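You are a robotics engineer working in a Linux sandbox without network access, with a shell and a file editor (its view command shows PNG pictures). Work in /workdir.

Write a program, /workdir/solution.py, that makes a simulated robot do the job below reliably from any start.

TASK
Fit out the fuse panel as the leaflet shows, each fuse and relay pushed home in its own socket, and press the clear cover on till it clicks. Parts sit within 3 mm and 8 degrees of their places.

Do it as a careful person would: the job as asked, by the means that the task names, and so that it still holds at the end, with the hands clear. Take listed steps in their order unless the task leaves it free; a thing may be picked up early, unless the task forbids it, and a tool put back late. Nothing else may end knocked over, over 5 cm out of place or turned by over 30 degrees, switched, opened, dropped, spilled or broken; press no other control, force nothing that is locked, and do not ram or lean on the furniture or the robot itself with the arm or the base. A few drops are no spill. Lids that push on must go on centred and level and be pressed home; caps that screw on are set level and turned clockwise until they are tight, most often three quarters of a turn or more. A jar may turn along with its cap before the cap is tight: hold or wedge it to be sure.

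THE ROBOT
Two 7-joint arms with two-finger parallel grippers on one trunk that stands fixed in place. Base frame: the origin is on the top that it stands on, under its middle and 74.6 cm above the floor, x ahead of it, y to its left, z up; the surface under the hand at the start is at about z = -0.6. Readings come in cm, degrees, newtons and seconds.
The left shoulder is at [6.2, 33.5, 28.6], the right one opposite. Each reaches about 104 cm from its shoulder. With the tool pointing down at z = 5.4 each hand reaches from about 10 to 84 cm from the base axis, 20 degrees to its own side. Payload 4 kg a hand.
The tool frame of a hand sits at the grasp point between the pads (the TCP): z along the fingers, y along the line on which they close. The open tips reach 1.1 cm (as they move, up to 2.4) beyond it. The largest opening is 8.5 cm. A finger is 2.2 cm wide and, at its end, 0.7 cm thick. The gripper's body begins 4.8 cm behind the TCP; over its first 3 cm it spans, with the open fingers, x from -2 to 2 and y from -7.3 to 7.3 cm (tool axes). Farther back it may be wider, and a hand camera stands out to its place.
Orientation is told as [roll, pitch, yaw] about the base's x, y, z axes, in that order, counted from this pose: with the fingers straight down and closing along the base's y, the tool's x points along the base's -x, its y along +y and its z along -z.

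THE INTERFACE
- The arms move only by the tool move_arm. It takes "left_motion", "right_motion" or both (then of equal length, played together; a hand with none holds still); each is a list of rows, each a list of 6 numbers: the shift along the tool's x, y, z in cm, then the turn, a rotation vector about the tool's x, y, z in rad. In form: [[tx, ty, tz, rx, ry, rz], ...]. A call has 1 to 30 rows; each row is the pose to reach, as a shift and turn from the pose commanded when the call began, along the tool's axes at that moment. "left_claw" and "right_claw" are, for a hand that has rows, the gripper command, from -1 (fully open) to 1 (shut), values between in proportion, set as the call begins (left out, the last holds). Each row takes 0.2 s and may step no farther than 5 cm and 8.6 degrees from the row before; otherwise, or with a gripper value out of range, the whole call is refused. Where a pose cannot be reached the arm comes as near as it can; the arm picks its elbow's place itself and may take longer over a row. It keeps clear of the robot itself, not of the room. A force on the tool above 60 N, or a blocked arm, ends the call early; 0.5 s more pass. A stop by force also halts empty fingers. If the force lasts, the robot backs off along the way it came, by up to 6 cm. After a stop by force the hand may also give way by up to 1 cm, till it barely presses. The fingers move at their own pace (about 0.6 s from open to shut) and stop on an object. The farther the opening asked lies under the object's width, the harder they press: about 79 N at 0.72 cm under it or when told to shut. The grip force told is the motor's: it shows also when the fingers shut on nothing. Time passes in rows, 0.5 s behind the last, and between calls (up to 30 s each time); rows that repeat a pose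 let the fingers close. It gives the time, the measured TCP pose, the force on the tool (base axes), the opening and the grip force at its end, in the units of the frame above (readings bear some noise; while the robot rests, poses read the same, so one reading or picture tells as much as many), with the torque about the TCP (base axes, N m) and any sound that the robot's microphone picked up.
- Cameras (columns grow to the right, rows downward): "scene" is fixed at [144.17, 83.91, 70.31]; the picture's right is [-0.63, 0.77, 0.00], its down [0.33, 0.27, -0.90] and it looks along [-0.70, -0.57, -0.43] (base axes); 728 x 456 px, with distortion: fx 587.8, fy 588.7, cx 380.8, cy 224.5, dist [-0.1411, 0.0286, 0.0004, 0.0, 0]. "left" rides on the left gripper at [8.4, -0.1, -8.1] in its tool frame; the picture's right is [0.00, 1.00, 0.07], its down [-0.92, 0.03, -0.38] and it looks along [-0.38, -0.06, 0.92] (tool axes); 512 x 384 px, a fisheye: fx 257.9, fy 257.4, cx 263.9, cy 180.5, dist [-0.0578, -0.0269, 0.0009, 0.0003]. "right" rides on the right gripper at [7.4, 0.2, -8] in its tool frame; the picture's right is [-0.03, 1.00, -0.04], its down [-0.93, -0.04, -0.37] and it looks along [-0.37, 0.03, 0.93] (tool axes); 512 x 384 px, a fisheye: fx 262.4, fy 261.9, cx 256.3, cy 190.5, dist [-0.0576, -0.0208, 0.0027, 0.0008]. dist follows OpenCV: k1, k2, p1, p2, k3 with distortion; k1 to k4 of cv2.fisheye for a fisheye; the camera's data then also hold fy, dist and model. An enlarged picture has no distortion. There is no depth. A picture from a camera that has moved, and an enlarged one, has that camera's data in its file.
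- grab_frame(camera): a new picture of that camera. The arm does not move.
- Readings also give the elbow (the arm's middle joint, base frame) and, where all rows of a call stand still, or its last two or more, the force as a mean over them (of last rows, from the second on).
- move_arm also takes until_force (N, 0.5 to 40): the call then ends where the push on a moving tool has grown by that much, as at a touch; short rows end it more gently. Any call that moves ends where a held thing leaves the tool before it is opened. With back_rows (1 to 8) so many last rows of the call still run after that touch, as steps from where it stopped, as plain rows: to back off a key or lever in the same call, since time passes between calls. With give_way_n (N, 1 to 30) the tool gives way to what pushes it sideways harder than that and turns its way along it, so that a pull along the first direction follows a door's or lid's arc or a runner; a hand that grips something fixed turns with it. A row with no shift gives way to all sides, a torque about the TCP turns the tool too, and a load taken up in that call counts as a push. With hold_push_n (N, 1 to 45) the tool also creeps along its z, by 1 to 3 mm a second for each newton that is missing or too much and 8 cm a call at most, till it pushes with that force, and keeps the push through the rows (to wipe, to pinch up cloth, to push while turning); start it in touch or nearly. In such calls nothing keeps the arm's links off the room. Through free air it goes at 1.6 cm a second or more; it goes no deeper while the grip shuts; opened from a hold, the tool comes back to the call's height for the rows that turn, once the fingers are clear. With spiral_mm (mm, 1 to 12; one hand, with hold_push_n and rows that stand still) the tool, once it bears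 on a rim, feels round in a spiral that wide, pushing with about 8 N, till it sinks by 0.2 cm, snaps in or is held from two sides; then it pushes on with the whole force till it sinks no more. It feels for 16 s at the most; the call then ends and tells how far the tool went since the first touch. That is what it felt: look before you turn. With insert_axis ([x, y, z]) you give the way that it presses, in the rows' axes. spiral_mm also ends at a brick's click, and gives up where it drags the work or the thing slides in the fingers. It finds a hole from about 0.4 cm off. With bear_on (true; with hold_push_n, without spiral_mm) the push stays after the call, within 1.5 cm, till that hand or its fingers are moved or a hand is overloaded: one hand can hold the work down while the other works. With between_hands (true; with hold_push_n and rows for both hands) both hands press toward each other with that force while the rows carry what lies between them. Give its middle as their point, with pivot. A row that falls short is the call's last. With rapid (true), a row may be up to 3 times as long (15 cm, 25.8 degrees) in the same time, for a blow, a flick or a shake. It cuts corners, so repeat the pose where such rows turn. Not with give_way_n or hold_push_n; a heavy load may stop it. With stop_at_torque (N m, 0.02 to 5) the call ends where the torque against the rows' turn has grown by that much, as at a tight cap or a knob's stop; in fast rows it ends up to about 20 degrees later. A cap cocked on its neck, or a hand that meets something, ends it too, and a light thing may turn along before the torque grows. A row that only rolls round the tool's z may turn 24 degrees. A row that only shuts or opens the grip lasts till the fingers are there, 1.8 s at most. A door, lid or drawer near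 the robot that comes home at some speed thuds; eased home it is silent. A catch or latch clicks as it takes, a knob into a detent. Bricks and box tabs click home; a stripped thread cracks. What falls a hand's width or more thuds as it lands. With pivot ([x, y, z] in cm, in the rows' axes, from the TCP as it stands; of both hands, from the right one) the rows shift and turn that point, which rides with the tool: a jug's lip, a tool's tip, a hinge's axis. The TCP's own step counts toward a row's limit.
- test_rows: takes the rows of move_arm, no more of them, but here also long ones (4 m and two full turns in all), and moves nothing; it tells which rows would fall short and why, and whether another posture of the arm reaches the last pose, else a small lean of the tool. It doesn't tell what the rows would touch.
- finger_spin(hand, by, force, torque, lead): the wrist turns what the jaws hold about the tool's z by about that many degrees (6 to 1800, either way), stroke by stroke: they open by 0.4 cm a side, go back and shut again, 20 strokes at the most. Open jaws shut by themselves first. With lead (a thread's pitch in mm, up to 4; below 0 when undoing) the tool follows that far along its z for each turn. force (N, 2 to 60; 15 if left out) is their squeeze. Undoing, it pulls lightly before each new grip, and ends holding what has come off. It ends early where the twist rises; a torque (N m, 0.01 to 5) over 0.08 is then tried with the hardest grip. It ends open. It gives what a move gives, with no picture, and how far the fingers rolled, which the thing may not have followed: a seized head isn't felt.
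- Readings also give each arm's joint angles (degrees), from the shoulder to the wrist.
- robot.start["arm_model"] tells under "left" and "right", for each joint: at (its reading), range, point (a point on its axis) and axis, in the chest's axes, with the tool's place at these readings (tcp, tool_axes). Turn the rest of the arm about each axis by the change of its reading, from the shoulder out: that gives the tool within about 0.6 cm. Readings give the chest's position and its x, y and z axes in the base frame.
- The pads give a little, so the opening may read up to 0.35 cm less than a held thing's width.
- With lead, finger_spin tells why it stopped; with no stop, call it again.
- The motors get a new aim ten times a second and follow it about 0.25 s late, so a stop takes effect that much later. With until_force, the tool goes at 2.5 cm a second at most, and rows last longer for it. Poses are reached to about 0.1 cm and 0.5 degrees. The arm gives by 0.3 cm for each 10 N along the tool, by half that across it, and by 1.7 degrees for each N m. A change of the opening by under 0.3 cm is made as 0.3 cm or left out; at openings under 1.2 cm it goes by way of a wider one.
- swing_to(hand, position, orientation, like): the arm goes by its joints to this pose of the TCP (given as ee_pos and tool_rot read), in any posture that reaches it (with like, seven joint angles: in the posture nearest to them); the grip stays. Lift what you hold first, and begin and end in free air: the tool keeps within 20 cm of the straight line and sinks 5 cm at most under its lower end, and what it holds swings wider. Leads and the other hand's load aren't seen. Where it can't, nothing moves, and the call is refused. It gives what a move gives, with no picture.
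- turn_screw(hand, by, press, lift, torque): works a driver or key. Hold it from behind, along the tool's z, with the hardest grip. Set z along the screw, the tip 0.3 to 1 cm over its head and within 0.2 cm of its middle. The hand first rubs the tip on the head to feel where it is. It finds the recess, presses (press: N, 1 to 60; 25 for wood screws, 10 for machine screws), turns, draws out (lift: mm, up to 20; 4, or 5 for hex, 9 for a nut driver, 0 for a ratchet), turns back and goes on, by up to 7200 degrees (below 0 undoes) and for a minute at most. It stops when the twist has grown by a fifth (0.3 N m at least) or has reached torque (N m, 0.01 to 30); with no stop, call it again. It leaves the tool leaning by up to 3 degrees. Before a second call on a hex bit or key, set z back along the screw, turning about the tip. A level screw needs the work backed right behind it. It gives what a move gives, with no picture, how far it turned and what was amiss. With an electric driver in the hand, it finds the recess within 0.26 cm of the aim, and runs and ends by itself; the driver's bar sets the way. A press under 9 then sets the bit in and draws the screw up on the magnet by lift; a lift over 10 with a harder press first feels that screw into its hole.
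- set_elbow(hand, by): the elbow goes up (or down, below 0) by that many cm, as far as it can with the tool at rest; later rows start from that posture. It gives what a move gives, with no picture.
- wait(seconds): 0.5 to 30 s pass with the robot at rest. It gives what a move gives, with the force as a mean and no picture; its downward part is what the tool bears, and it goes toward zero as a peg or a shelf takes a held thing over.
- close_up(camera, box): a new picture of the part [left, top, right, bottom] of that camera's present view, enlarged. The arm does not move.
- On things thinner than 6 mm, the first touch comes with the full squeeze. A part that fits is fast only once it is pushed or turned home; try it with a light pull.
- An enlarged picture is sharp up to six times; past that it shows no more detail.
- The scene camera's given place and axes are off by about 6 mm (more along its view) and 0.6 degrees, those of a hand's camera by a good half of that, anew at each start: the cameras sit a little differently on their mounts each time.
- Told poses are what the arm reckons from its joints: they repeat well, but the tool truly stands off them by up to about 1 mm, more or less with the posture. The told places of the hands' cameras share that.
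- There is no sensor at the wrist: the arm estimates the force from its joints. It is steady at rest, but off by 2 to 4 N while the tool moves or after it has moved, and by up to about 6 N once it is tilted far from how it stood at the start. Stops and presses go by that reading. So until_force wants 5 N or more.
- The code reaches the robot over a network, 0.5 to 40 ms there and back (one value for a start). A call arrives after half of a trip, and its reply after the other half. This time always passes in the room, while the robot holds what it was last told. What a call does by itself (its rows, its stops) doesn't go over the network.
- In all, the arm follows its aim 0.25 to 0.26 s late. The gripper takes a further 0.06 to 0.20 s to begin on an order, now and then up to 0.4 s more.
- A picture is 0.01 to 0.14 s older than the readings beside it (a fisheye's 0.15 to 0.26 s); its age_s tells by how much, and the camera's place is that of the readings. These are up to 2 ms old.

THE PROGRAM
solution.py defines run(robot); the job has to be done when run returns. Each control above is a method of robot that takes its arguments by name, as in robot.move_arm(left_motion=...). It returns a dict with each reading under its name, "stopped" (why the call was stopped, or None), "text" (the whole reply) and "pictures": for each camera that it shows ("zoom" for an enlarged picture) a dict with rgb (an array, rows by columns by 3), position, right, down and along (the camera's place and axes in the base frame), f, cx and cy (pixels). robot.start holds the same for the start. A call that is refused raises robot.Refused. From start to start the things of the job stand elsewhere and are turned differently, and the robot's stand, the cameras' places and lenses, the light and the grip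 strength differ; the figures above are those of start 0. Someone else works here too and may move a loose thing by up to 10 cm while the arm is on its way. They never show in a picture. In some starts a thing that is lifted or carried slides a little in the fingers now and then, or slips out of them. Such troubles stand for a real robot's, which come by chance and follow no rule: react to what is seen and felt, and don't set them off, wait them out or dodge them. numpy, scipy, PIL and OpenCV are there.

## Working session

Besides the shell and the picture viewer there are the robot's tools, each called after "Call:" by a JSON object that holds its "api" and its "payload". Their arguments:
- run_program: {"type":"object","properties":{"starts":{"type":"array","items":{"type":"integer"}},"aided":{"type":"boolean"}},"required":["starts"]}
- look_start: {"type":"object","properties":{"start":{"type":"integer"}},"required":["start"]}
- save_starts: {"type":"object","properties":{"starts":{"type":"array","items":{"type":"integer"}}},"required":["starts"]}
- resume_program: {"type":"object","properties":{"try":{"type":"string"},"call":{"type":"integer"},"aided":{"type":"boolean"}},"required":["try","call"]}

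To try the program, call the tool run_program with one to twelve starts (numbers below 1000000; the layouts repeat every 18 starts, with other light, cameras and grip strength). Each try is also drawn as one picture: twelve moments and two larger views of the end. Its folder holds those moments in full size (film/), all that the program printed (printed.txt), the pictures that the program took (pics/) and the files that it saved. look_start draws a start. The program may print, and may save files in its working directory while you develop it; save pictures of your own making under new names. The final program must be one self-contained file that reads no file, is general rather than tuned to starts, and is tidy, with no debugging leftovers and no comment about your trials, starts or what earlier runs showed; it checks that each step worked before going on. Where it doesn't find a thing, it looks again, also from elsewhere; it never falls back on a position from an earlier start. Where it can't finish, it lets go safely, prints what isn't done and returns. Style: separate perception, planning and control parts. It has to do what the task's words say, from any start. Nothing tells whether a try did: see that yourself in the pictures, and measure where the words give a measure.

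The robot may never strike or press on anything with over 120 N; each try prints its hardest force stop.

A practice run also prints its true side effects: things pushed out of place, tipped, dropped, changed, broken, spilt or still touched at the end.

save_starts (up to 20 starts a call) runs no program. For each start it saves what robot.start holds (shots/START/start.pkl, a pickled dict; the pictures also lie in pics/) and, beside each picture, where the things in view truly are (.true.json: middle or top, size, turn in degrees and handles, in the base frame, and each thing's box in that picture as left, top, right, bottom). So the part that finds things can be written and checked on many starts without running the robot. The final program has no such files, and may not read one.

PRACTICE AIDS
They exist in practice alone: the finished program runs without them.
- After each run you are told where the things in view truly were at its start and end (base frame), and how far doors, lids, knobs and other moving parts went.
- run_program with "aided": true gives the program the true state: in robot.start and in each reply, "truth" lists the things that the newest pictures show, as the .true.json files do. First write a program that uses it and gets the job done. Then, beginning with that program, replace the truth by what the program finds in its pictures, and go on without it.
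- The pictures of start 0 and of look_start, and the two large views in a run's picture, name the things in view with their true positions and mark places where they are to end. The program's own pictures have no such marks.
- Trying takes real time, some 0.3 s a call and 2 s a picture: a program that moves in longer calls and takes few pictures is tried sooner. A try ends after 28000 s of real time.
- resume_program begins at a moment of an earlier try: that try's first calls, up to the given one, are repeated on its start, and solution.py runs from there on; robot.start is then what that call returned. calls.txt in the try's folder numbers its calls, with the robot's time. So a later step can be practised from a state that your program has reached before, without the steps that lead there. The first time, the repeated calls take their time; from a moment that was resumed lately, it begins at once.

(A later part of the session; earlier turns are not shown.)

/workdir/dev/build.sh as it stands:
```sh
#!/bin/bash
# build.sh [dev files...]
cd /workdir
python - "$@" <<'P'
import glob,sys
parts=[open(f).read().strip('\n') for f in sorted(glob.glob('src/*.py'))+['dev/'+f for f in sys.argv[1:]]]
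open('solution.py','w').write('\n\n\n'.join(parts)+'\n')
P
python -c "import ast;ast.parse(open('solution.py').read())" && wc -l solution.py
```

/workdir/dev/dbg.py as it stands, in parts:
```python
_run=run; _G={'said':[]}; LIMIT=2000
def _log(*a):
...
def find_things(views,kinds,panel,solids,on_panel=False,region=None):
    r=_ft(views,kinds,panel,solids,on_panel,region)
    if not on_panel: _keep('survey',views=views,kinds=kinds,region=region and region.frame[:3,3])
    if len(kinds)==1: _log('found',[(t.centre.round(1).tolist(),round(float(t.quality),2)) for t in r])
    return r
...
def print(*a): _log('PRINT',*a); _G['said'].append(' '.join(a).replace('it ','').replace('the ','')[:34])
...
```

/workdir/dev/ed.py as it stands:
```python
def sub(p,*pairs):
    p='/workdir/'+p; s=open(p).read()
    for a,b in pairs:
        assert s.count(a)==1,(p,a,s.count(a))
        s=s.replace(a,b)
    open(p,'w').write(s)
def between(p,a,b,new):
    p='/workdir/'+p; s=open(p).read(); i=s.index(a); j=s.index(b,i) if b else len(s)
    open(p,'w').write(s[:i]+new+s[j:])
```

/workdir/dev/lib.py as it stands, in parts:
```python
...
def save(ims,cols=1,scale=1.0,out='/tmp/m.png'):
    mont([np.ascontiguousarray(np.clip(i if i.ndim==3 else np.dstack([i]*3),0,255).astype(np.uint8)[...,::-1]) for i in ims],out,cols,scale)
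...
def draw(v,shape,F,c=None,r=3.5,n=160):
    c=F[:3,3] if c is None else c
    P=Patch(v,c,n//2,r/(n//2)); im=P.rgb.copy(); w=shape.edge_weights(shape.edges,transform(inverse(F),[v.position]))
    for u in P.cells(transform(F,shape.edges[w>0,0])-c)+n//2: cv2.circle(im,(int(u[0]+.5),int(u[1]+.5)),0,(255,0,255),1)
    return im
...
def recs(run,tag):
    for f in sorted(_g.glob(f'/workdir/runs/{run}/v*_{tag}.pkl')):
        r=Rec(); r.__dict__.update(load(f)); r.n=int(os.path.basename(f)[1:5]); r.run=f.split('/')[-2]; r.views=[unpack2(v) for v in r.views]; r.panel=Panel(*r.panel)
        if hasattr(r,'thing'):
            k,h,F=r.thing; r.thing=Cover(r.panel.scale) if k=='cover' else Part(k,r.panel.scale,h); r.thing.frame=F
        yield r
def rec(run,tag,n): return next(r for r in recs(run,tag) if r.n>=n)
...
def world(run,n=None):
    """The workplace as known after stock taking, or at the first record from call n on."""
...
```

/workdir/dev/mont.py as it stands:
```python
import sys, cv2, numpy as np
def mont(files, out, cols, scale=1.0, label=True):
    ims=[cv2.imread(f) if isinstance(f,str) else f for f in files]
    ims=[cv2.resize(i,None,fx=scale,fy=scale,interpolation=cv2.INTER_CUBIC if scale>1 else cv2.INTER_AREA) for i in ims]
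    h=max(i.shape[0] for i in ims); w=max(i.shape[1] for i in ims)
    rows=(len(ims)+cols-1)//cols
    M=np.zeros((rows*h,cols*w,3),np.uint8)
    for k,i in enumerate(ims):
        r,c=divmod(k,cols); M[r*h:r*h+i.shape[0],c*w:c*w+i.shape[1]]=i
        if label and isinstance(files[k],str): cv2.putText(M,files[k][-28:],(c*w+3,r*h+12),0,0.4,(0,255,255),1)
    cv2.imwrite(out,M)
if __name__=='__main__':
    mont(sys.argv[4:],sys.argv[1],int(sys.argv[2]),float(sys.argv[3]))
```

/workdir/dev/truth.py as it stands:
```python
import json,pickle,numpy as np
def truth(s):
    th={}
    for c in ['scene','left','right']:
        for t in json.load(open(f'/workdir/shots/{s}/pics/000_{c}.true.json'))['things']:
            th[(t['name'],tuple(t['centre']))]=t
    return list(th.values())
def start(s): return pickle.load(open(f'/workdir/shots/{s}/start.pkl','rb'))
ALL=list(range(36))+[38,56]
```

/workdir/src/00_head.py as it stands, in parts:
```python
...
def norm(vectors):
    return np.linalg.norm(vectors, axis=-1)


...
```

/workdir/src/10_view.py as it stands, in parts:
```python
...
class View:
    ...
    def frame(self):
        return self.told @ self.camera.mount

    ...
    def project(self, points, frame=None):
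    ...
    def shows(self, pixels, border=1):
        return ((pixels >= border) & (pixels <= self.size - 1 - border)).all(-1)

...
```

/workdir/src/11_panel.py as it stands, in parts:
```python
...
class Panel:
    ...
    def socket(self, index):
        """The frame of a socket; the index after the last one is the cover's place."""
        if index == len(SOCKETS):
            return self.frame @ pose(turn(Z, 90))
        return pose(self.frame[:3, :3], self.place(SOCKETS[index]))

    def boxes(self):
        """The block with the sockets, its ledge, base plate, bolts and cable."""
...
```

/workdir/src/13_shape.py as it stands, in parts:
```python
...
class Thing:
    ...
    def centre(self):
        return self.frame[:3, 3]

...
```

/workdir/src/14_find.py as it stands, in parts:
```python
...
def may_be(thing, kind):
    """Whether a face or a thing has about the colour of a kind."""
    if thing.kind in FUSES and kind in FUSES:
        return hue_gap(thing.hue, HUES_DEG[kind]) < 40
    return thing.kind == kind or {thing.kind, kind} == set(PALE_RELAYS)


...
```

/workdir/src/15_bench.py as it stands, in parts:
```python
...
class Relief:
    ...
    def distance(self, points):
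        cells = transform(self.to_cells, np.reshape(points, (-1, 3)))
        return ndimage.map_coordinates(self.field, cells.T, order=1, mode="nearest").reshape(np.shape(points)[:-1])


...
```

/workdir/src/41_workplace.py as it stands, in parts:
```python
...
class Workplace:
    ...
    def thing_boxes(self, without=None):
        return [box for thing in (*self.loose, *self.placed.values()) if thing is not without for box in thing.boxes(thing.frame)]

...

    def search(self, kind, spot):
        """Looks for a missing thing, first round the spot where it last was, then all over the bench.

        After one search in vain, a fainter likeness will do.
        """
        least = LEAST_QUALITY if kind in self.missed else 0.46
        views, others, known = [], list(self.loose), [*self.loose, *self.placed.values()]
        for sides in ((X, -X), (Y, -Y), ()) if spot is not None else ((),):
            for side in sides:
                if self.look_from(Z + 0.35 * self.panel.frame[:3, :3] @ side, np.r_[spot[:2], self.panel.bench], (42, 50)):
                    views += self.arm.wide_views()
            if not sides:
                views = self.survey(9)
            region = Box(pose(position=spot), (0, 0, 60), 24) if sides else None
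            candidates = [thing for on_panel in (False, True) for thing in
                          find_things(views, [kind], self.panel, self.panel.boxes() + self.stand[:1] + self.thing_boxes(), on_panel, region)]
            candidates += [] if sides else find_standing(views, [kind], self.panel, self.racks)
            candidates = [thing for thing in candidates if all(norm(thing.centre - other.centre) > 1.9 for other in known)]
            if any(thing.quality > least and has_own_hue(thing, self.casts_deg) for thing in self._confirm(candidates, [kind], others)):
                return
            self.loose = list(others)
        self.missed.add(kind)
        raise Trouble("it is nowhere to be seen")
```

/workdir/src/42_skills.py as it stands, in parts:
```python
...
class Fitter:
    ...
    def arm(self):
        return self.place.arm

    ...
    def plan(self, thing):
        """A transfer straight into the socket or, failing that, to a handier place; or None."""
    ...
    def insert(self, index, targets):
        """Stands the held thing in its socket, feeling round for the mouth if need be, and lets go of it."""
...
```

```bash
cd /workdir && cat src/32_grasp.py
```

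```text
# ======================================================================================
# Planning: how to take a thing and where to put it
# ======================================================================================

Transfer = collections.namedtuple("Transfer", "cost arm thing skew grip width span opening joints targets inserting")
LIFT, DRAG = 9.0, 7.0
RELEASE_GAP = 0.4


def backed_off(tools, distance):
    return tools @ pose(position=-distance * Z)


def pick_path(tools):
    """Arriving, looking, gripping and lifted: (..., 4, 4, 4)."""
    hover = backed_off(tools, 7.0)
    return np.stack([shifted(hover, 4 * Z), hover, tools, shifted(tools, LIFT * Z)], -3)


def place_path(tools):
    return np.stack([shifted(tools, LIFT * Z), tools], -3)


def grip_ways(thing, frame, inserting):
    """The ways to close the fingers on two sides of a thing: tool poses in its frame, widths and costs.

    For inserting, the fingers have to point more or less along the pins.
    """
    spans = [(X, 2 * thing.half[0], 0.0, 0.0), (Y, 2 * thing.half[1], 0.0, 6.0 * (thing.kind == "cover"))]
    if thing.kind != "cover":
        spans.append((Z, thing.half[2] - thing.tip, -thing.stroke / 2, 8.0))
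    ways, widths, costs = [], [], []
    for (axis, width, middle, cost), way in itertools.product(spans, (1, -1)):
        for along in turn(axis, np.arange(0, 360, 5)) @ np.roll(axis, 1):
            axes = np.stack([np.cross(way * axis, along), way * axis, along], -1)
            ways.append(pose(axes, middle * Z - fingertip(width) * along))
            widths.append(width)
            costs.append(cost)
    ways, widths = np.array(ways), np.array(widths)
    camera_up, slant, pointing_up = (frame @ ways)[:, 2, :3].T
    tilt, lean = np.degrees(np.arccos(np.clip([-pointing_up, -ways[:, 2, 2]], -1, 1)))
    costs = costs + 0.04 * tilt + (np.maximum(tilt - 50, 0) / 7) ** 2 + inserting * 0.17 * lean
    good = (tilt < 67) & (np.abs(slant) < 0.5) & (camera_up > -0.6) & (lean < (47 if inserting else 181))
    return ways[good], widths[good], costs[good]


def grips_along(thing, way):
    """Shifts one way of gripping over the thing's sides: the tool poses that hold well, and their costs."""
    if abs(way[2, 1]) > 0.5:
        touches = np.array([(x, y + t, 0) for x, y in thing.pins for t in spread(-thing.pin_half, thing.pin_half, 0.1)])
        area, overlap, least = 0.06, 0.15, 0.08
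    else:
        touches = grid(*[[0] if abs(closing) > 0.5 else spread(-h, h, 0.1) for h, closing in zip(thing.half, way[:3, 1])])
        area, overlap, least = 0.01, 0.0, 0.3
    across, along = (touches @ way[:3, [0, 2]] + [0, overlap]).T
    shifts = grid(np.arange(-1.8, 1.81, 0.2), [0], np.arange(along.min() + least, min(along.max(), along.min() + 3.2) + 0.4, 0.07))
    held = (np.abs(across - shifts[:, :1]) < 1.1) & (along < shifts[:, 2:])
    good = held.sum(1) * area > 0.28
    if thing.kind == "cover":
        width = 2 * np.abs(way[:3, 1]) @ thing.half
        good &= clearance(way @ pose(position=shifts), [width], thing.boxes(np.eye(4))[1:], 1.5) > 0.25
    held, shifts = held[good], shifts[good]
    off_middle = norm(held @ touches * [1, 1, 0.4]) / held.sum(1)
    return way @ pose(position=shifts), 2 / (held.sum(1) * area) + 1.5 * off_middle + 0.1 * np.abs(shifts[:, 0])


def clearance(tools, openings, boxes, depth=np.inf):
    """How much room the gripper has at each pose, or its part within a depth from the fingertips."""
    skin = np.vstack([gripper_skin(round(opening, 1)) for opening in openings])
    skin = skin[skin[:, 2] > skin[:, 2].max() - depth]
    return gaps(boxes, carried(tools, skin), 1.0).min(-1)


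def is_clear(path, openings, boxes):
    """Whether the gripper passes along a path of poses that have the same orientation."""
    shares = np.array([0, 0.15, 0.5, 0.85, 1])[:, None, None, None]
    return clearance(path[path[:, 2, 3].argmin()], openings, boxes) > 0 and clearance(path[:-1] + shares * np.diff(path, axis=0), openings, boxes).min() > 0


def roomy_grips(grips, costs, frame, path_of, openings, boxes):
    """Those of the grips for which there is room at a pose of the thing, best first, with new costs."""
    room = clearance(frame @ grips, openings, boxes, 1.5)
    grips, costs = grips[room > 0], (costs + 2.5 * np.maximum(0.3 - room, 0))[room > 0]
    order = costs.argsort()
    for rank in (0, 1, 2, 4, 8, 16, 32, 64, 128):
        if rank < len(order) and is_clear(path_of(frame @ grips[order[rank]]), openings, boxes):
            return grips[order[rank:]], costs[order[rank:]]
    return grips[:0], costs[:0]


def plan_transfer(arm, thing, targets, boxes, inserting, shunned, skew_deg=0.0):
    """The best way for an arm to take a thing and bring it into one of the target poses, or None.

    It keeps away from the shunned tool poses if it can. With a skew the fingers come askew by that
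    angle, and may turn the thing as they close.
    """
    skew = pose(turn(thing.frame[2, :3], skew_deg))
    frame = thing.frame @ skew
    ways, widths, way_costs = grip_ways(thing, frame, inserting)
    for tool in shunned:
        way_costs += [15 * np.exp(-norm(np.divide(difference(frame @ way, tool), (5, 15))) ** 2) for way in ways]
    at_pick, at_both, plans = {}, {}, []

    def can_pick(k):
        span = widths[k] if thing.kind == "cover" else np.ptp(thing.skin() @ (skew @ ways[k])[:3, 1])
        all_grips = grips_along(thing, ways[k])
        for spare in (1.3, 0.6):
            grips, costs = roomy_grips(*all_grips, frame, pick_path, [widths[k], span + spare], boxes)
            if len(grips):
                at_pick[k] = grips, costs + 2.0 * (spare < 1), span, span + spare
                return True
        return False

    def can_place(k, target):
        at_both[k, target] = roomy_grips(*at_pick[k][:2], targets[target], place_path, [widths[k], widths[k] + RELEASE_GAP], boxes)
        return len(at_both[k, target][0]) > 0

    picks = best_postures(arm.kinematics, pick_path(frame @ ways), way_costs, arm.joints, boxes, can_pick)
    for pick_cost, k, joints in itertools.islice(picks, 25):
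        places = best_postures(arm.kinematics, place_path(targets @ ways[k]), np.zeros(len(targets)), joints[-1], boxes,
                               functools.partial(can_place, k))
        for place_cost, target, _ in itertools.islice(places, 1):
            grips, costs = at_both[k, target]
            plans.append(Transfer(pick_cost + place_cost + costs[0], arm, thing, skew, grips[0], widths[k], *at_pick[k][2:],
                                  joints[0], targets, inserting))
        if len(plans) == 3:
            break
    plans.sort(key=lambda plan: plan.cost)
    return next((plan for plan in plans if plan_route(arm.kinematics, arm.joints, plan.joints, boxes, arm.hand_balls)), None)


def plan_placings(arm, grip, width, targets, boxes):
    """Yields those of the target poses that suit a thing in the hand, best first, each with the posture above it."""
    paths = place_path(targets @ grip)
    places = best_postures(arm.kinematics, paths, np.zeros(len(paths)), arm.joints, boxes,
                           lambda k: is_clear(shifted(paths[k], 0.4 * Z), [width], boxes))
    return ((targets[k], joints[0]) for _, k, joints in places)


def free_spots(thing, carrier, fitter, panel, clutter, shunned):
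    """The best free spots on the bench for one arm to lay a thing down and another to take it, with their costs."""
    spots = panel.place(grid(range(-45, 46, 4), range(-30, 31, 4), [-PANEL_HEIGHT]))
    spots = spots[gaps(clutter, as_balls(spots, thing.radius + 2.0)) > 0]
    reaches = np.array([norm((spots - arm.kinematics.shoulder)[:, :2]) for arm in (carrier, fitter)])
    costs = 0.08 * norm(spots - thing.centre) + 0.05 * norm(spots - panel.centre)
    costs += 0.5 * np.maximum(np.abs(reaches - [[50], [60]]) - 18, 0).sum(0)
    costs += sum(4.0 * (norm(spots - spot) < 9) for spot in shunned)
    return [(spots[k], costs[k]) for k in costs.argsort()[:24]]


def all_round(rest, spot):
    return pose(turn(Z, np.arange(0, 360, 30)), spot) @ rest


def inserting_grips(arm, thing, seats, boxes):
    """The ways in which a thing can lie in the open so that an arm can insert it, each with its best grip and width."""
    bench, found = [Box.between(np.eye(4), (-99, -99, -9), (99, 99, 0.05))], []
    for rest in thing.rests:
        tools, costs, holds = [], [], []
        for way, width, way_cost in zip(*grip_ways(thing, rest, True)):
            at_pick = roomy_grips(*grips_along(thing, way), rest, pick_path, [width, width + 1.3], bench)
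            for seat in seats:
                grips, grip_costs = roomy_grips(*at_pick, seat, place_path, [width, width + RELEASE_GAP], boxes)
                if len(grips):
                    tools.append(seat @ grips[0])
                    costs.append(way_cost + grip_costs[0])
                    holds.append((rest, grips[0], width))
        best = best_postures(arm.kinematics, place_path(np.reshape(tools, (-1, 4, 4))), costs, None, boxes)
        found += [holds[k] for _, k, _ in itertools.islice(best, 1)]
    return found


def handy_poses(holds, spots, fitter, boxes):
    """Poses in which a thing can lie at the spots so that an arm can take it with one of its inserting grips."""
    options = [(frame, grip, width, cost) for rest, grip, width in holds for spot, cost in spots for frame in all_round(rest, spot)]
    if not options:
        return np.zeros((0, 4, 4))
    frames, grips, widths, costs = (np.array(column) for column in zip(*options))
    paths = pick_path(shifted(frames @ grips, 0.2 * Z))
    handy = best_postures(fitter.kinematics, paths[:, ::2], costs, None, boxes,
                          lambda k: is_clear(paths[k], [widths[k] + 2.5], boxes))
    return both_ways_round([frames[k] for _, k, _ in itertools.islice(handy, 14)])


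def poses_as_held(thing, spots):
    """Poses in which a thing just touches the bench at the spots, tilted as it is."""
    axes = thing.frame[:3, :3]
    rest = pose(axes, -(thing.skin() @ axes[2]).min() * Z)
    return np.reshape([all_round(rest, spot) for spot, _ in spots[:8]], (-1, 4, 4))


def touch_poses(leans_deg, yaws_deg):
    """Tool poses in which the shut fingertips touch the origin from above, and their costs."""
    sides = leaning(leans_deg, 12)
    tilts = rotation(unit(np.cross(Z, sides)) * np.arccos(sides[:, 2:]))
    axes = (tilts[:, None] @ turn(Z, yaws_deg) @ TOOL_DOWN).reshape(-1, 3, 3)
    corners = grid((-1.1, 1.1), (-0.68, 0.68), [fingertip(0)]) @ np.swapaxes(axes, 1, 2)
    lowest = corners[..., 2:] < corners[..., 2:].min(1, keepdims=True) + 1e-3
    costs = 0.8 * np.degrees(np.arccos(np.minimum(-axes[:, 2, 2], 1))) + 6 / lowest.sum(1).ravel()
    return pose(axes, -(corners * lowest).sum(1) / lowest.sum(1)), costs


def plan_press(arm, top, boxes):
    """The tool's pose with the fingertips on the origin of a frame, and the posture above that; or None."""
    tools, costs = touch_poses((0, 8, 15, 22), (0, 90, 180, 270))
    paths = place_path(top @ tools)
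    presses = best_postures(arm.kinematics, paths, costs + 3 * np.abs(tools[:, 0, 0]), arm.joints, boxes,
                            lambda k: is_clear(paths[k], [0.0], boxes))
    return next(((paths[k, 1], joints[0]) for _, k, joints in presses), None)


def drag_touches(points, bench, tools, ways):
    """Yields places (tools, ways, 3) for the fingertips to shift a thing from, best first, and whether they bear on it.

    They are low behind it, high behind it, and on its top.
    """
    middle, top = points.mean(0), points[:, 2].max()
    for height in (max(bench + 0.3, middle[2] - 0.2), max(bench + 0.3, top - 0.6)):
        foot = np.r_[middle[:2], height]
        skins = transform(shifted(tools, foot), gripper_skin(0.0)[:, :3])
        fronts = np.where(skins[..., 2:] < top + 0.2, skins @ ways.T, -np.inf).max(1)
        yield foot - (fronts - (points[points[:, 2] > height - 0.3] @ ways.T).min(0) + 0.35)[..., None] * ways, False
    for ahead in (-0.5, 0.4):
        yield np.r_[points[points[:, 2] > top - 0.2, :2].mean(0), top] + ahead * ways, True


def plan_drag(arm, thing, panel, boxes, clutter, shunned):
    """How the shut fingertips can shift a thing over the bench to where there is more room, or None.

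    Returns the path, its first posture and whether they bear on the thing.
    """
    points = transform(thing.frame, thing.skin())
    ways = turn(Z, np.arange(0, 360, 30)) @ panel.frame[:3, 0]
    swept = points + np.multiply.outer(np.linspace(1, DRAG, 6), ways)[..., None, :]
    gains = 4 * gaps(clutter, as_balls(thing.centre + DRAG * ways + 10 * Z), 12) + 4 * DRAG * ways @ unit(panel.centre - thing.centre)
    gains[gaps(clutter, as_balls(swept)).min((0, 2)) < gaps(clutter, as_balls(points), 0.6).min() - 0.3] = -np.inf
    ways, gains = ways[gains > gains.max() - 30], gains[gains > gains.max() - 30]
    tools, costs = touch_poses((0, 12, 24, 35, 46, 57), np.arange(0, 360, 45))
    for (touches, bearing), aside in itertools.product(drag_touches(points, panel.bench, tools, ways), (0, 0.6, -0.6)):
        starts = shifted(tools[:, None], touches + aside * np.cross(Z, ways))
        paths = np.concatenate([place_path(starts), place_path(shifted(starts, DRAG * ways))[:, :, ::-1]], 2).reshape(-1, 4, 4, 4)

        def is_free(k):
            return all(difference(paths[k, 1], tool)[0] > 0.5 for tool in shunned) and is_clear(paths[k], [0.0], boxes)

        for _, k, joints in best_postures(arm.kinematics, paths[:, :3], (0.3 * costs[:, None] - gains).ravel(), arm.joints, boxes, is_free):
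            return paths[k], joints[0], bearing
    return None
```

```bash
cd /workdir && cat > dev/t81.py <<'E'
from lib import *
run='036_start406'
w=world(run,1017); r=rec(run,'survey',1025)
solids=w.panel.boxes()+w.stand[:1]+w.thing_boxes()
C=find_things(r.views,['60 A'],w.panel,solids,True)
ims=[]
for t in C:
    print(t.centre,t.quality,t.frame[2,:3],'box dist',min(b.distance(t.centre) for b in w.thing_boxes()),[(o.kind,norm(o.centre-t.centre).round(2)) for o in w.placed.values() if norm(o.centre-t.centre)<3])
    for v in r.views:
        if v.shows(v.project(t.centre),25): ims.append(draw(v,t,t.frame,r=5,n=240))
print([ (t['name'],t['centre'],t['tilt']) for t in r.truth if 'sixty' in t['name']])
save(ims,4)
t=C[0]; w.loose.insert(0,t); f=Fitter(w); f.socket=w.panel.socket(11)
t0=time.time(); p=f.plan(t); print(time.time()-t0, p and (p.arm.side,p.inserting,p.cost,p.width,'xyz'[abs(p.grip[:3,1]).argmax()]))
E
cd dev && time python t81.py
```

```text
[61.193 35.824  3.889] 0.7040580930211252 [-0.701  0.007  0.713] box dist 1.0250195053271773 [('30 A', np.float64(1.54))]
[60.341 29.65   5.097] 0.5489400434944273 [-0.044  0.1    0.994] box dist 0.6696518073997715 [('60 A', np.float64(1.76))]
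[('sixty amp blade fuse', [60.8, 29.9, 2.8], 0), ('sixty amp blade fuse', [61.5, 36.2, 3.5], 45)]
1.5258705615997314 ('left', True, np.float64(11.508256635703868), np.float64(2.8258428802243936), 'y')
real	0m9.273s
user	0m9.907s
sys	0m0.231s
```

View /tmp/m.png

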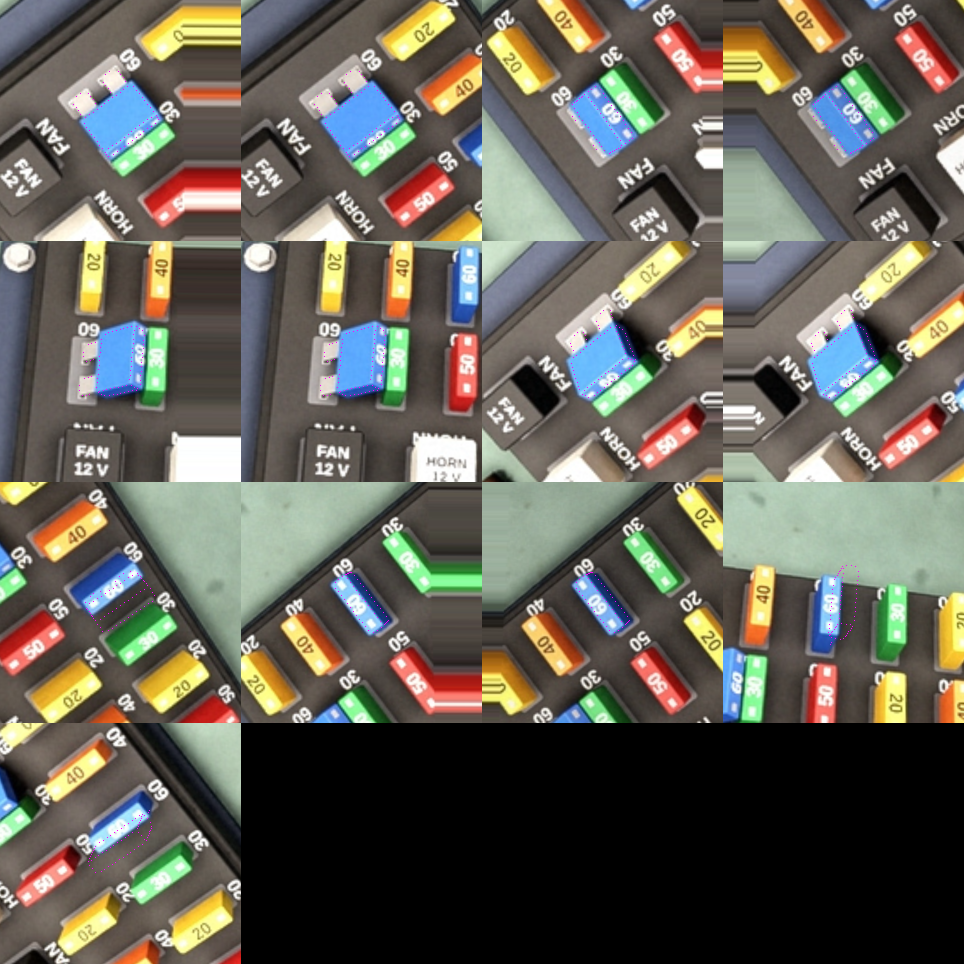

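```bash
cd /workdir && cat > dev/e.py <<'E'
from ed import *
sub('src/41_workplace.py',
('''    def search(self, kind, spot):''','''    def _is_known(self, thing):
        """Whether a candidate is just a known thing seen again, and not one that has toppled against it."""
        return (any(norm(thing.centre - other.centre) < 1.9 for other in self.loose)
                or any(may_be(thing, other.kind) and norm((thing.centre - other.centre)[:2]) < other.half[0] + 0.65
                       for other in self.placed.values()))

    def search(self, kind, spot):'''),
('''        views, others, known = [], list(self.loose), [*self.loose, *self.placed.values()]
''','''        views, others = [], list(self.loose)
'''),
('''if all(norm(thing.centre - other.centre) > 1.9 for other in known)]''','''if not self._is_known(thing)]'''))
E
(cd dev && python e.py) && sed -i 's/LIMIT=2000/LIMIT=4000/' dev/dbg.py && cat > dev/t82.py <<'E'
from lib import *
run='036_start406'
w=world(run,1017)
for r in recs(run,'survey'):
    if r.n<1000: continue
    solids=w.panel.boxes()+w.stand[:1]+w.thing_boxes()
    print(r.n,[(t.centre.round(1),round(t.quality,2),w._is_known(t)) for t in find_things(r.views,['60 A'],w.panel,solids,True)])
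E
cd dev && python t82.py; cd .. && dev/build.sh rec.py dbg.py
```

```text
1017 [(array([61.2, 35.8,  3.9]), np.float64(0.71), False), (array([61.3, 30.6,  4.4]), np.float64(0.44), True)]
1025 [(array([61.2, 35.8,  3.9]), np.float64(0.7), False), (array([60.3, 29.6,  5.1]), np.float64(0.55), True)]
1061 [(array([60.8, 29.8,  3.5]), np.float64(0.41), True), (array([61.1, 35.8,  3.9]), np.float64(0.73), False)]
1097 [(array([60.9, 29.5,  4.8]), np.float64(0.42), True), (array([61.2, 35.9,  4. ]), np.float64(0.7), False)]
1133 [(array([61.2, 35.9,  4. ]), np.float64(0.66), False)]
1169 [(array([61.2, 35.9,  3.9]), np.float64(0.71), False)]
1205 [(array([61.2, 35.8,  3.9]), np.float64(0.71), False)]
1241 [(array([60.7, 29.8,  3.4]), np.float64(0.39), True), (array([61.2, 35.8,  3.9]), np.float64(0.72), False)]
2445 solution.py
```

Call:
{"api": "run_program", "payload": {"starts": [406,404], "aided": true}}

```text
start 406: the program ran to its end; ended at 1514 s after 971 calls; force stops 1, the hardest at 64 N; side effects: none; picture: runs/037_start406/film.png
truly, at the start (base frame, cm): fifty amp blade fuse middle [62.6, 64.2, -0.5], turned -85.0 degrees; twenty amp blade fuse middle [81.1, 53.0, -0.5], turned -8.0 degrees; thirty amp blade fuse middle [58.8, 16.7, -0.5], turned 157.0 degrees; sixty amp blade fuse middle [55.7, 47.4, -0.5], turned -93.0 degrees; forty amp blade fuse middle [79.9, 62.1, -0.5], turned 36.0 degrees; twenty amp blade fuse middle [67.9, 40.7, -0.5], turned 46.0 degrees; thirty amp blade fuse middle [91.9, 27.1, -0.5], turned -170.0 degrees; forty amp blade fuse middle [88.5, 33.1, -0.5], turned -74.0 degrees; twenty amp blade fuse middle [83.4, 27.1, -0.5], turned -175.0 degrees; fifty amp blade fuse middle [59.4, 52.2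, -0.5], turned -22.0 degrees; thirty amp blade fuse middle [70.1, 21.1, -0.5], turned 123.0 degrees; sixty amp blade fuse middle [37.0, 36.5, -0.5], turned -75.0 degrees; pump relay middle [14.7, 23.2, 0.2], turned 9.0 degrees; fan relay middle [42.8, 39.9, 0.2], turned 148.0 degrees; horn relay middle [64.6, 13.6, 0.2], turned 47.0 degrees; fan relay middle [50.8, 21.2, 1.0], turned -142.0 degrees
truly, at the end (base frame, cm): fifty amp blade fuse middle [58.0, 33.0, 2.8], turned -138.0 degrees; twenty amp blade fuse middle [65.1, 33.8, 2.8], turned 42.0 degrees; thirty amp blade fuse middle [58.6, 28.0, 2.8], turned -138.0 degrees; sixty amp blade fuse middle [60.8, 29.9, 2.8], turned -138.0 degrees; forty amp blade fuse middle [53.7, 29.1, 2.8], turned -138.0 degrees; twenty amp blade fuse middle [56.5, 26.0, 2.8], turned -138.0 degrees; thirty amp blade fuse middle [51.5, 27.2, 2.8], turned 42.0 degrees; forty amp blade fuse middle [62.9, 31.9, 2.8], turned -138.0 degrees; twenty amp blade fuse middle [55.8, 31.1, 2.8], turned 42.0 degrees; fifty amp blade fuse middle [54.3, 24.1, 2.8], turned -138.0 degrees; thirty amp blade fuse middle [60.1, 35.0, 2.8], turned -138.0 degrees; sixty amp blade fuse middle [62.3, 36.9, 2.8], turned -138.0 degrees; pump relay middle [48.8, 31.0, 3.0], turned 42.0 degrees; fan relay middle [58.7, 40.0, 3.0], turned -138.0 degrees; horn relay middle [55.4, 37.0, 3.0], turned -138.0 degrees; fan relay middle [52.1, 34.0, 3.0], turned 42.0 degrees
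sim 1514 cpu 140 refused 4 All relays and fuses are home, and x1

start 404: the program ran to its end; ended at 4001 s after 2455 calls; force stops 0; side effects: none; picture: runs/037_start404/film.png
truly, at the start (base frame, cm): fifty amp blade fuse middle [46.5, 22.1, 0.0], turned 108.0 degrees; twenty amp blade fuse middle [16.5, -13.1, 0.0], turned 3.0 degrees; thirty amp blade fuse middle [43.9, 15.4, 0.0], turned 26.0 degrees; sixty amp blade fuse middle [9.8, -2.0, 0.0], turned -43.0 degrees; forty amp blade fuse middle [20.8, 16.9, 0.0], turned 62.0 degrees; twenty amp blade fuse middle [27.8, -7.6, 0.0], turned 4.0 degrees; thirty amp blade fuse middle [35.5, 0.0, 0.4], turned -175.0 degrees; forty amp blade fuse middle [50.9, 14.4, 0.0], turned 29.0 degrees; twenty amp blade fuse middle [56.1, 20.8, 0.0], turned 67.0 degrees; fifty amp blade fuse middle [31.4, -13.6, 0.0], turned -67.0 degrees; thirty amp blade fuse middle [10.3, 5.6, 0.0], turned -104.0 degrees; sixty amp blade fuse middle [33.1, 20.4, 0.0], turned 130.0 degrees; pump relay middle [39.7, -9.1, 0.7], turned 41.0 degrees; fan relay middle [59.4, -6.6, 0.7], turned 22.0 degrees; horn relay middle [72.2, -14.3, 0.7], turned -144.0 degrees; fan relay middle [62.6, 7.8, 0.7], turned -110.0 degrees
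truly, at the end (base frame, cm): fifty amp blade fuse middle [46.5, 22.1, 0.0], turned 108.0 degrees; twenty amp blade fuse middle [48.5, 9.0, 3.1], turned -175.0 degrees; thirty amp blade fuse middle [43.9, 15.4, 0.0], turned 26.0 degrees; sixty amp blade fuse middle [9.8, -2.0, 0.0], turned -43.0 degrees; forty amp blade fuse middle [54.0, 9.5, 3.1], turned -175.0 degrees; twenty amp blade fuse middle [42.9, 8.6, 3.1], turned -175.0 degrees; thirty amp blade fuse middle [35.5, 0.0, 0.4], turned -175.0 degrees; forty amp blade fuse middle [45.7, 8.8, 3.1], turned -175.0 degrees; twenty amp blade fuse middle [51.2, 9.2, 3.1], turned -175.0 degrees; fifty amp blade fuse middle [31.4, -13.6, 0.0], turned -67.0 degrees; thirty amp blade fuse middle [10.3, 5.6, 0.0], turned -104.0 degrees; sixty amp blade fuse middle [33.1, 20.4, 0.0], turned 130.0 degrees; pump relay middle [54.1, 1.0, 3.3], turned -175.0 degrees; fan relay middle [59.4, -6.6, 0.7], turned 22.0 degrees; horn relay middle [45.6, 0.3, 3.3], turned -175.0 degrees; fan relay middle [62.6, 7.8, 0.7], turned -110.0 degrees
sim 4000 cpu 928 refused 3 STOCK 8 x1; pump: is nowhere to be seen x12; horn: fingers did not close on it x1; 40 A: is nowhere to be seen x6; 40 A: does not look as expected x2; 40 A: fingers did not close on it x10; TIMEOUT x1
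```

```bash
cd /workdir && grep -n '^##' runs/037_start404/log.txt | head -20 | cut -c1-220; echo; grep -n '^##' runs/036_start404/log.txt | head -16 | cut -c1-220; head -50 runs/037_start404/calls.txt | cut -c1-100; ls runs/037_start404/pics | head -60 | tr '\n' ' '
```

```text
7:## calibrated [47.43  4.58  2.78] 0.933 []
15:## calibrated [47.4   4.53  2.78] 0.924 []
29:## press -0.63 9.4 False
32:## calibrated [47.42  4.51  2.65] 0.926 [2.65]
38:## inspect 40 A q0.58 3 [50.4 14.7 -0.1] vs forty d[0.08 0.11 0.07] tilt 90/90 0.0
41:## inspect cover q0.69 2 [74.  26.4  3.9]  0.0
44:## inspect pump q0.70 2 [ 72.7 -14.1   0.6] vs horn d[ 0.1  -0.09 -0.02] tilt 90/90 0.0
49:## inspect pump q0.62 3 [39.3 -9.4  0.6] vs pump d[0.09 0.03 0.02] tilt 90/90 -0.03
53:## inspect 40 A q0.49 3 [27.2 -7.8 -0.1] vs twenty d[ 0.08  0.12 -0.01] tilt 90/90 0.0
60:## inspect 40 A q0.63 3 [ 15.8 -13.3  -0.1] vs twenty d[ 0.09  0.19 -0.13] tilt 90/90 0.0
61:## stock 8 [47.42  4.51  2.65] 184.9 0.926 -0.51 40 40 40 40 40 40 40 40 40 40 40 40 pump pump horn pump cover
62:## plan pump [39.3 -9.4  0.6] left relocate y tilt 0 skew 0 cost 4
65:## look pump q0.67 dtip[-0.01  0.03  0.08] rot[ 1.1  0.1 -0. ] vs pump d[ 0.1   0.03 -0.05] tilt 90/90
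70:## hand pump q0.86 dtip[ 0.01 -0.03 -0.04] rot[-0.3 -0.2  0.1] vs pump d[ 0.01 -0.03 -0.11] tilt 90/90
76:## plan pump [66.  15.4  0.6] left insert y tilt 50 skew 0 cost 19
80:## look pump q0.73 dtip[ 0.    0.28 -0.14] rot[ 0.7 -0.  -0. ] vs pump d[ 0.1  -0.21 -0.01] tilt 90/90
85:## hand pump q0.76 dtip[ 0.01  0.03 -0.08] rot[-0.2 -0.1  0.1] vs pump d[ 0.13 -0.17  0.06] tilt 90/90
88:## hand pump q0.88 dtip[-0.01  0.01 -0.  ] rot[-0.2  0.   0.1] vs pump d[-0.05  0.12  0.16] tilt 0/0
98:## press 0.46 12.6 False
100:## pushin pump False [ 0.01 -0.11 -0.14] 10 vs pump d[-0.01  0.14  0.12] tilt 0/0

7:## calibrated [47.42  4.59  2.81] 0.93 []
15:## calibrated [47.39  4.51  2.6 ] 0.92 []
29:## press -0.44 11.6 False
32:## calibrated [47.37  4.51  2.65] 0.92 [2.66]
38:## inspect 40 A q0.59 3 [50.5 14.6 -0.1] vs forty d[0.06 0.07 0.18] tilt 90/90 0.0
43:## inspect fan q0.59 3 [62.8  8.1  0.6] vs fan d[ 0.07 -0.11  0.1 ] tilt 90/90 0.0
48:## inspect pump q0.70 3 [ 72.7 -14.1   0.6] vs horn d[ 0.08 -0.09 -0.  ] tilt 90/90 0.0
53:## inspect pump q0.59 3 [39.3 -9.5  0.6] vs pump d[ 0.09  0.04 -0.08] tilt 90/90 -0.42
57:## inspect 30 A q0.66 3 [35.5  0.4  0.3] vs thirty d[0.13 0.04 0.21] tilt 91/90 0.0
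61:## inspect 20 A q0.65 3 [27.2 -7.8 -0.1] vs twenty d[ 0.06  0.17 -0.06] tilt 90/90 0.0
66:## inspect 50 A q0.66 3 [ 31.2 -13.3  -0.3] vs fifty d[0.28 0.11 0.23] tilt 92/90 0.0
70:## inspect 20 A q0.71 2 [ 15.7 -13.3  -0.1] vs twenty d[ 0.07  0.17 -0.23] tilt 90/90 0.0
71:## stock 17 [47.37  4.51  2.65] 184.69 0.92 -0.48 50 20 30 60 40 20 30 40 20 50 30 60 pump fan horn fan cover
72:## plan pump [39.3 -9.5  0.6] left relocate y tilt 0 skew 0 cost 2
76:## look pump q0.65 dtip[0.02 0.02 0.05] rot[ 1.7 -0.2 -0. ] vs pump d[ 0.08  0.07 -0.14] tilt 90/90
81:## hand pump q0.70 dtip[-0.02 -0.06  0.  ] rot[0.4 0.1 0. ] vs pump d[ 0.06  0.06 -0.22] tilt 90/90
1 9.8 s swing_to
2 13.6 s swing_to
3 14.6 s wait
4 14.6 s close_up
5 23.9 s swing_to
6 24.9 s wait
7 24.9 s close_up
8 27.5 s swing_to
9 28.6 s swing_to
10 29.6 s wait
11 29.7 s close_up
12 32.4 s swing_to
13 33.5 s wait
14 33.5 s close_up
15 36.1 s swing_to
16 37.2 s wait
17 37.2 s close_up
18 37.2 s close_up
19 37.3 s close_up
20 41.0 s swing_to
21 42.0 s wait
22 42.1 s close_up
23 42.1 s close_up
24 44.8 s swing_to
25 45.8 s wait
26 45.8 s close_up
27 45.9 s close_up
28 45.9 s close_up
29 48.7 s swing_to
30 49.7 s wait
31 49.8 s close_up
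32 49.8 s close_up
33 52.0 s swing_to
34 53.1 s wait
35 53.1 s close_up
36 53.1 s close_up
37 59.8 s swing_to
38 60.9 s wait
39 60.9 s close_up
40 60.9 s close_up
41 61.0 s close_up
42 64.7 s swing_to
43 65.7 s wait
44 65.8 s close_up
45 65.8 s close_up
46 68.5 s swing_to
47 69.5 s wait
48 69.6 s close_up
49 69.6 s close_up
50 69.7 s close_up
000_left.json 000_left.png 000_right.json 000_right.png 000_scene.json 000_scene.png 005_zoom.json 005_zoom.png 009_zoom.json 009_zoom.png 014_zoom.json 014_zoom.png 017_zoom.json 017_zoom.png 021_zoom.json 021_zoom.png 022_zoom.json 022_zoom.png 023_zoom.json 023_zoom.png 027_zoom.json 027_zoom.png 028_zoom.json 028_zoom.png 031_zoom.json 031_zoom.png 032_zoom.json 032_zoom.png 033_zoom.json 033_zoom.png 037_zoom.json 037_zoom.png 038_zoom.json 038_zoom.png 041_zoom.json 041_zoom.png 042_zoom.json 042_zoom.png 046_zoom.json 046_zoom.png 047_zoom.json 047_zoom.png 048_zoom.json 048_zoom.png 052_zoom.json 052_zoom.png 053_zoom.json 053_zoom.png 056_zoom.json 056_zoom.png 057_zoom.json 057_zoom.png 058_zoom.json 058_zoom.png 059_zoom.json 059_zoom.png 080_zoom.json 080_zoom.png 085_zoom.json 085_zoom.png 
```

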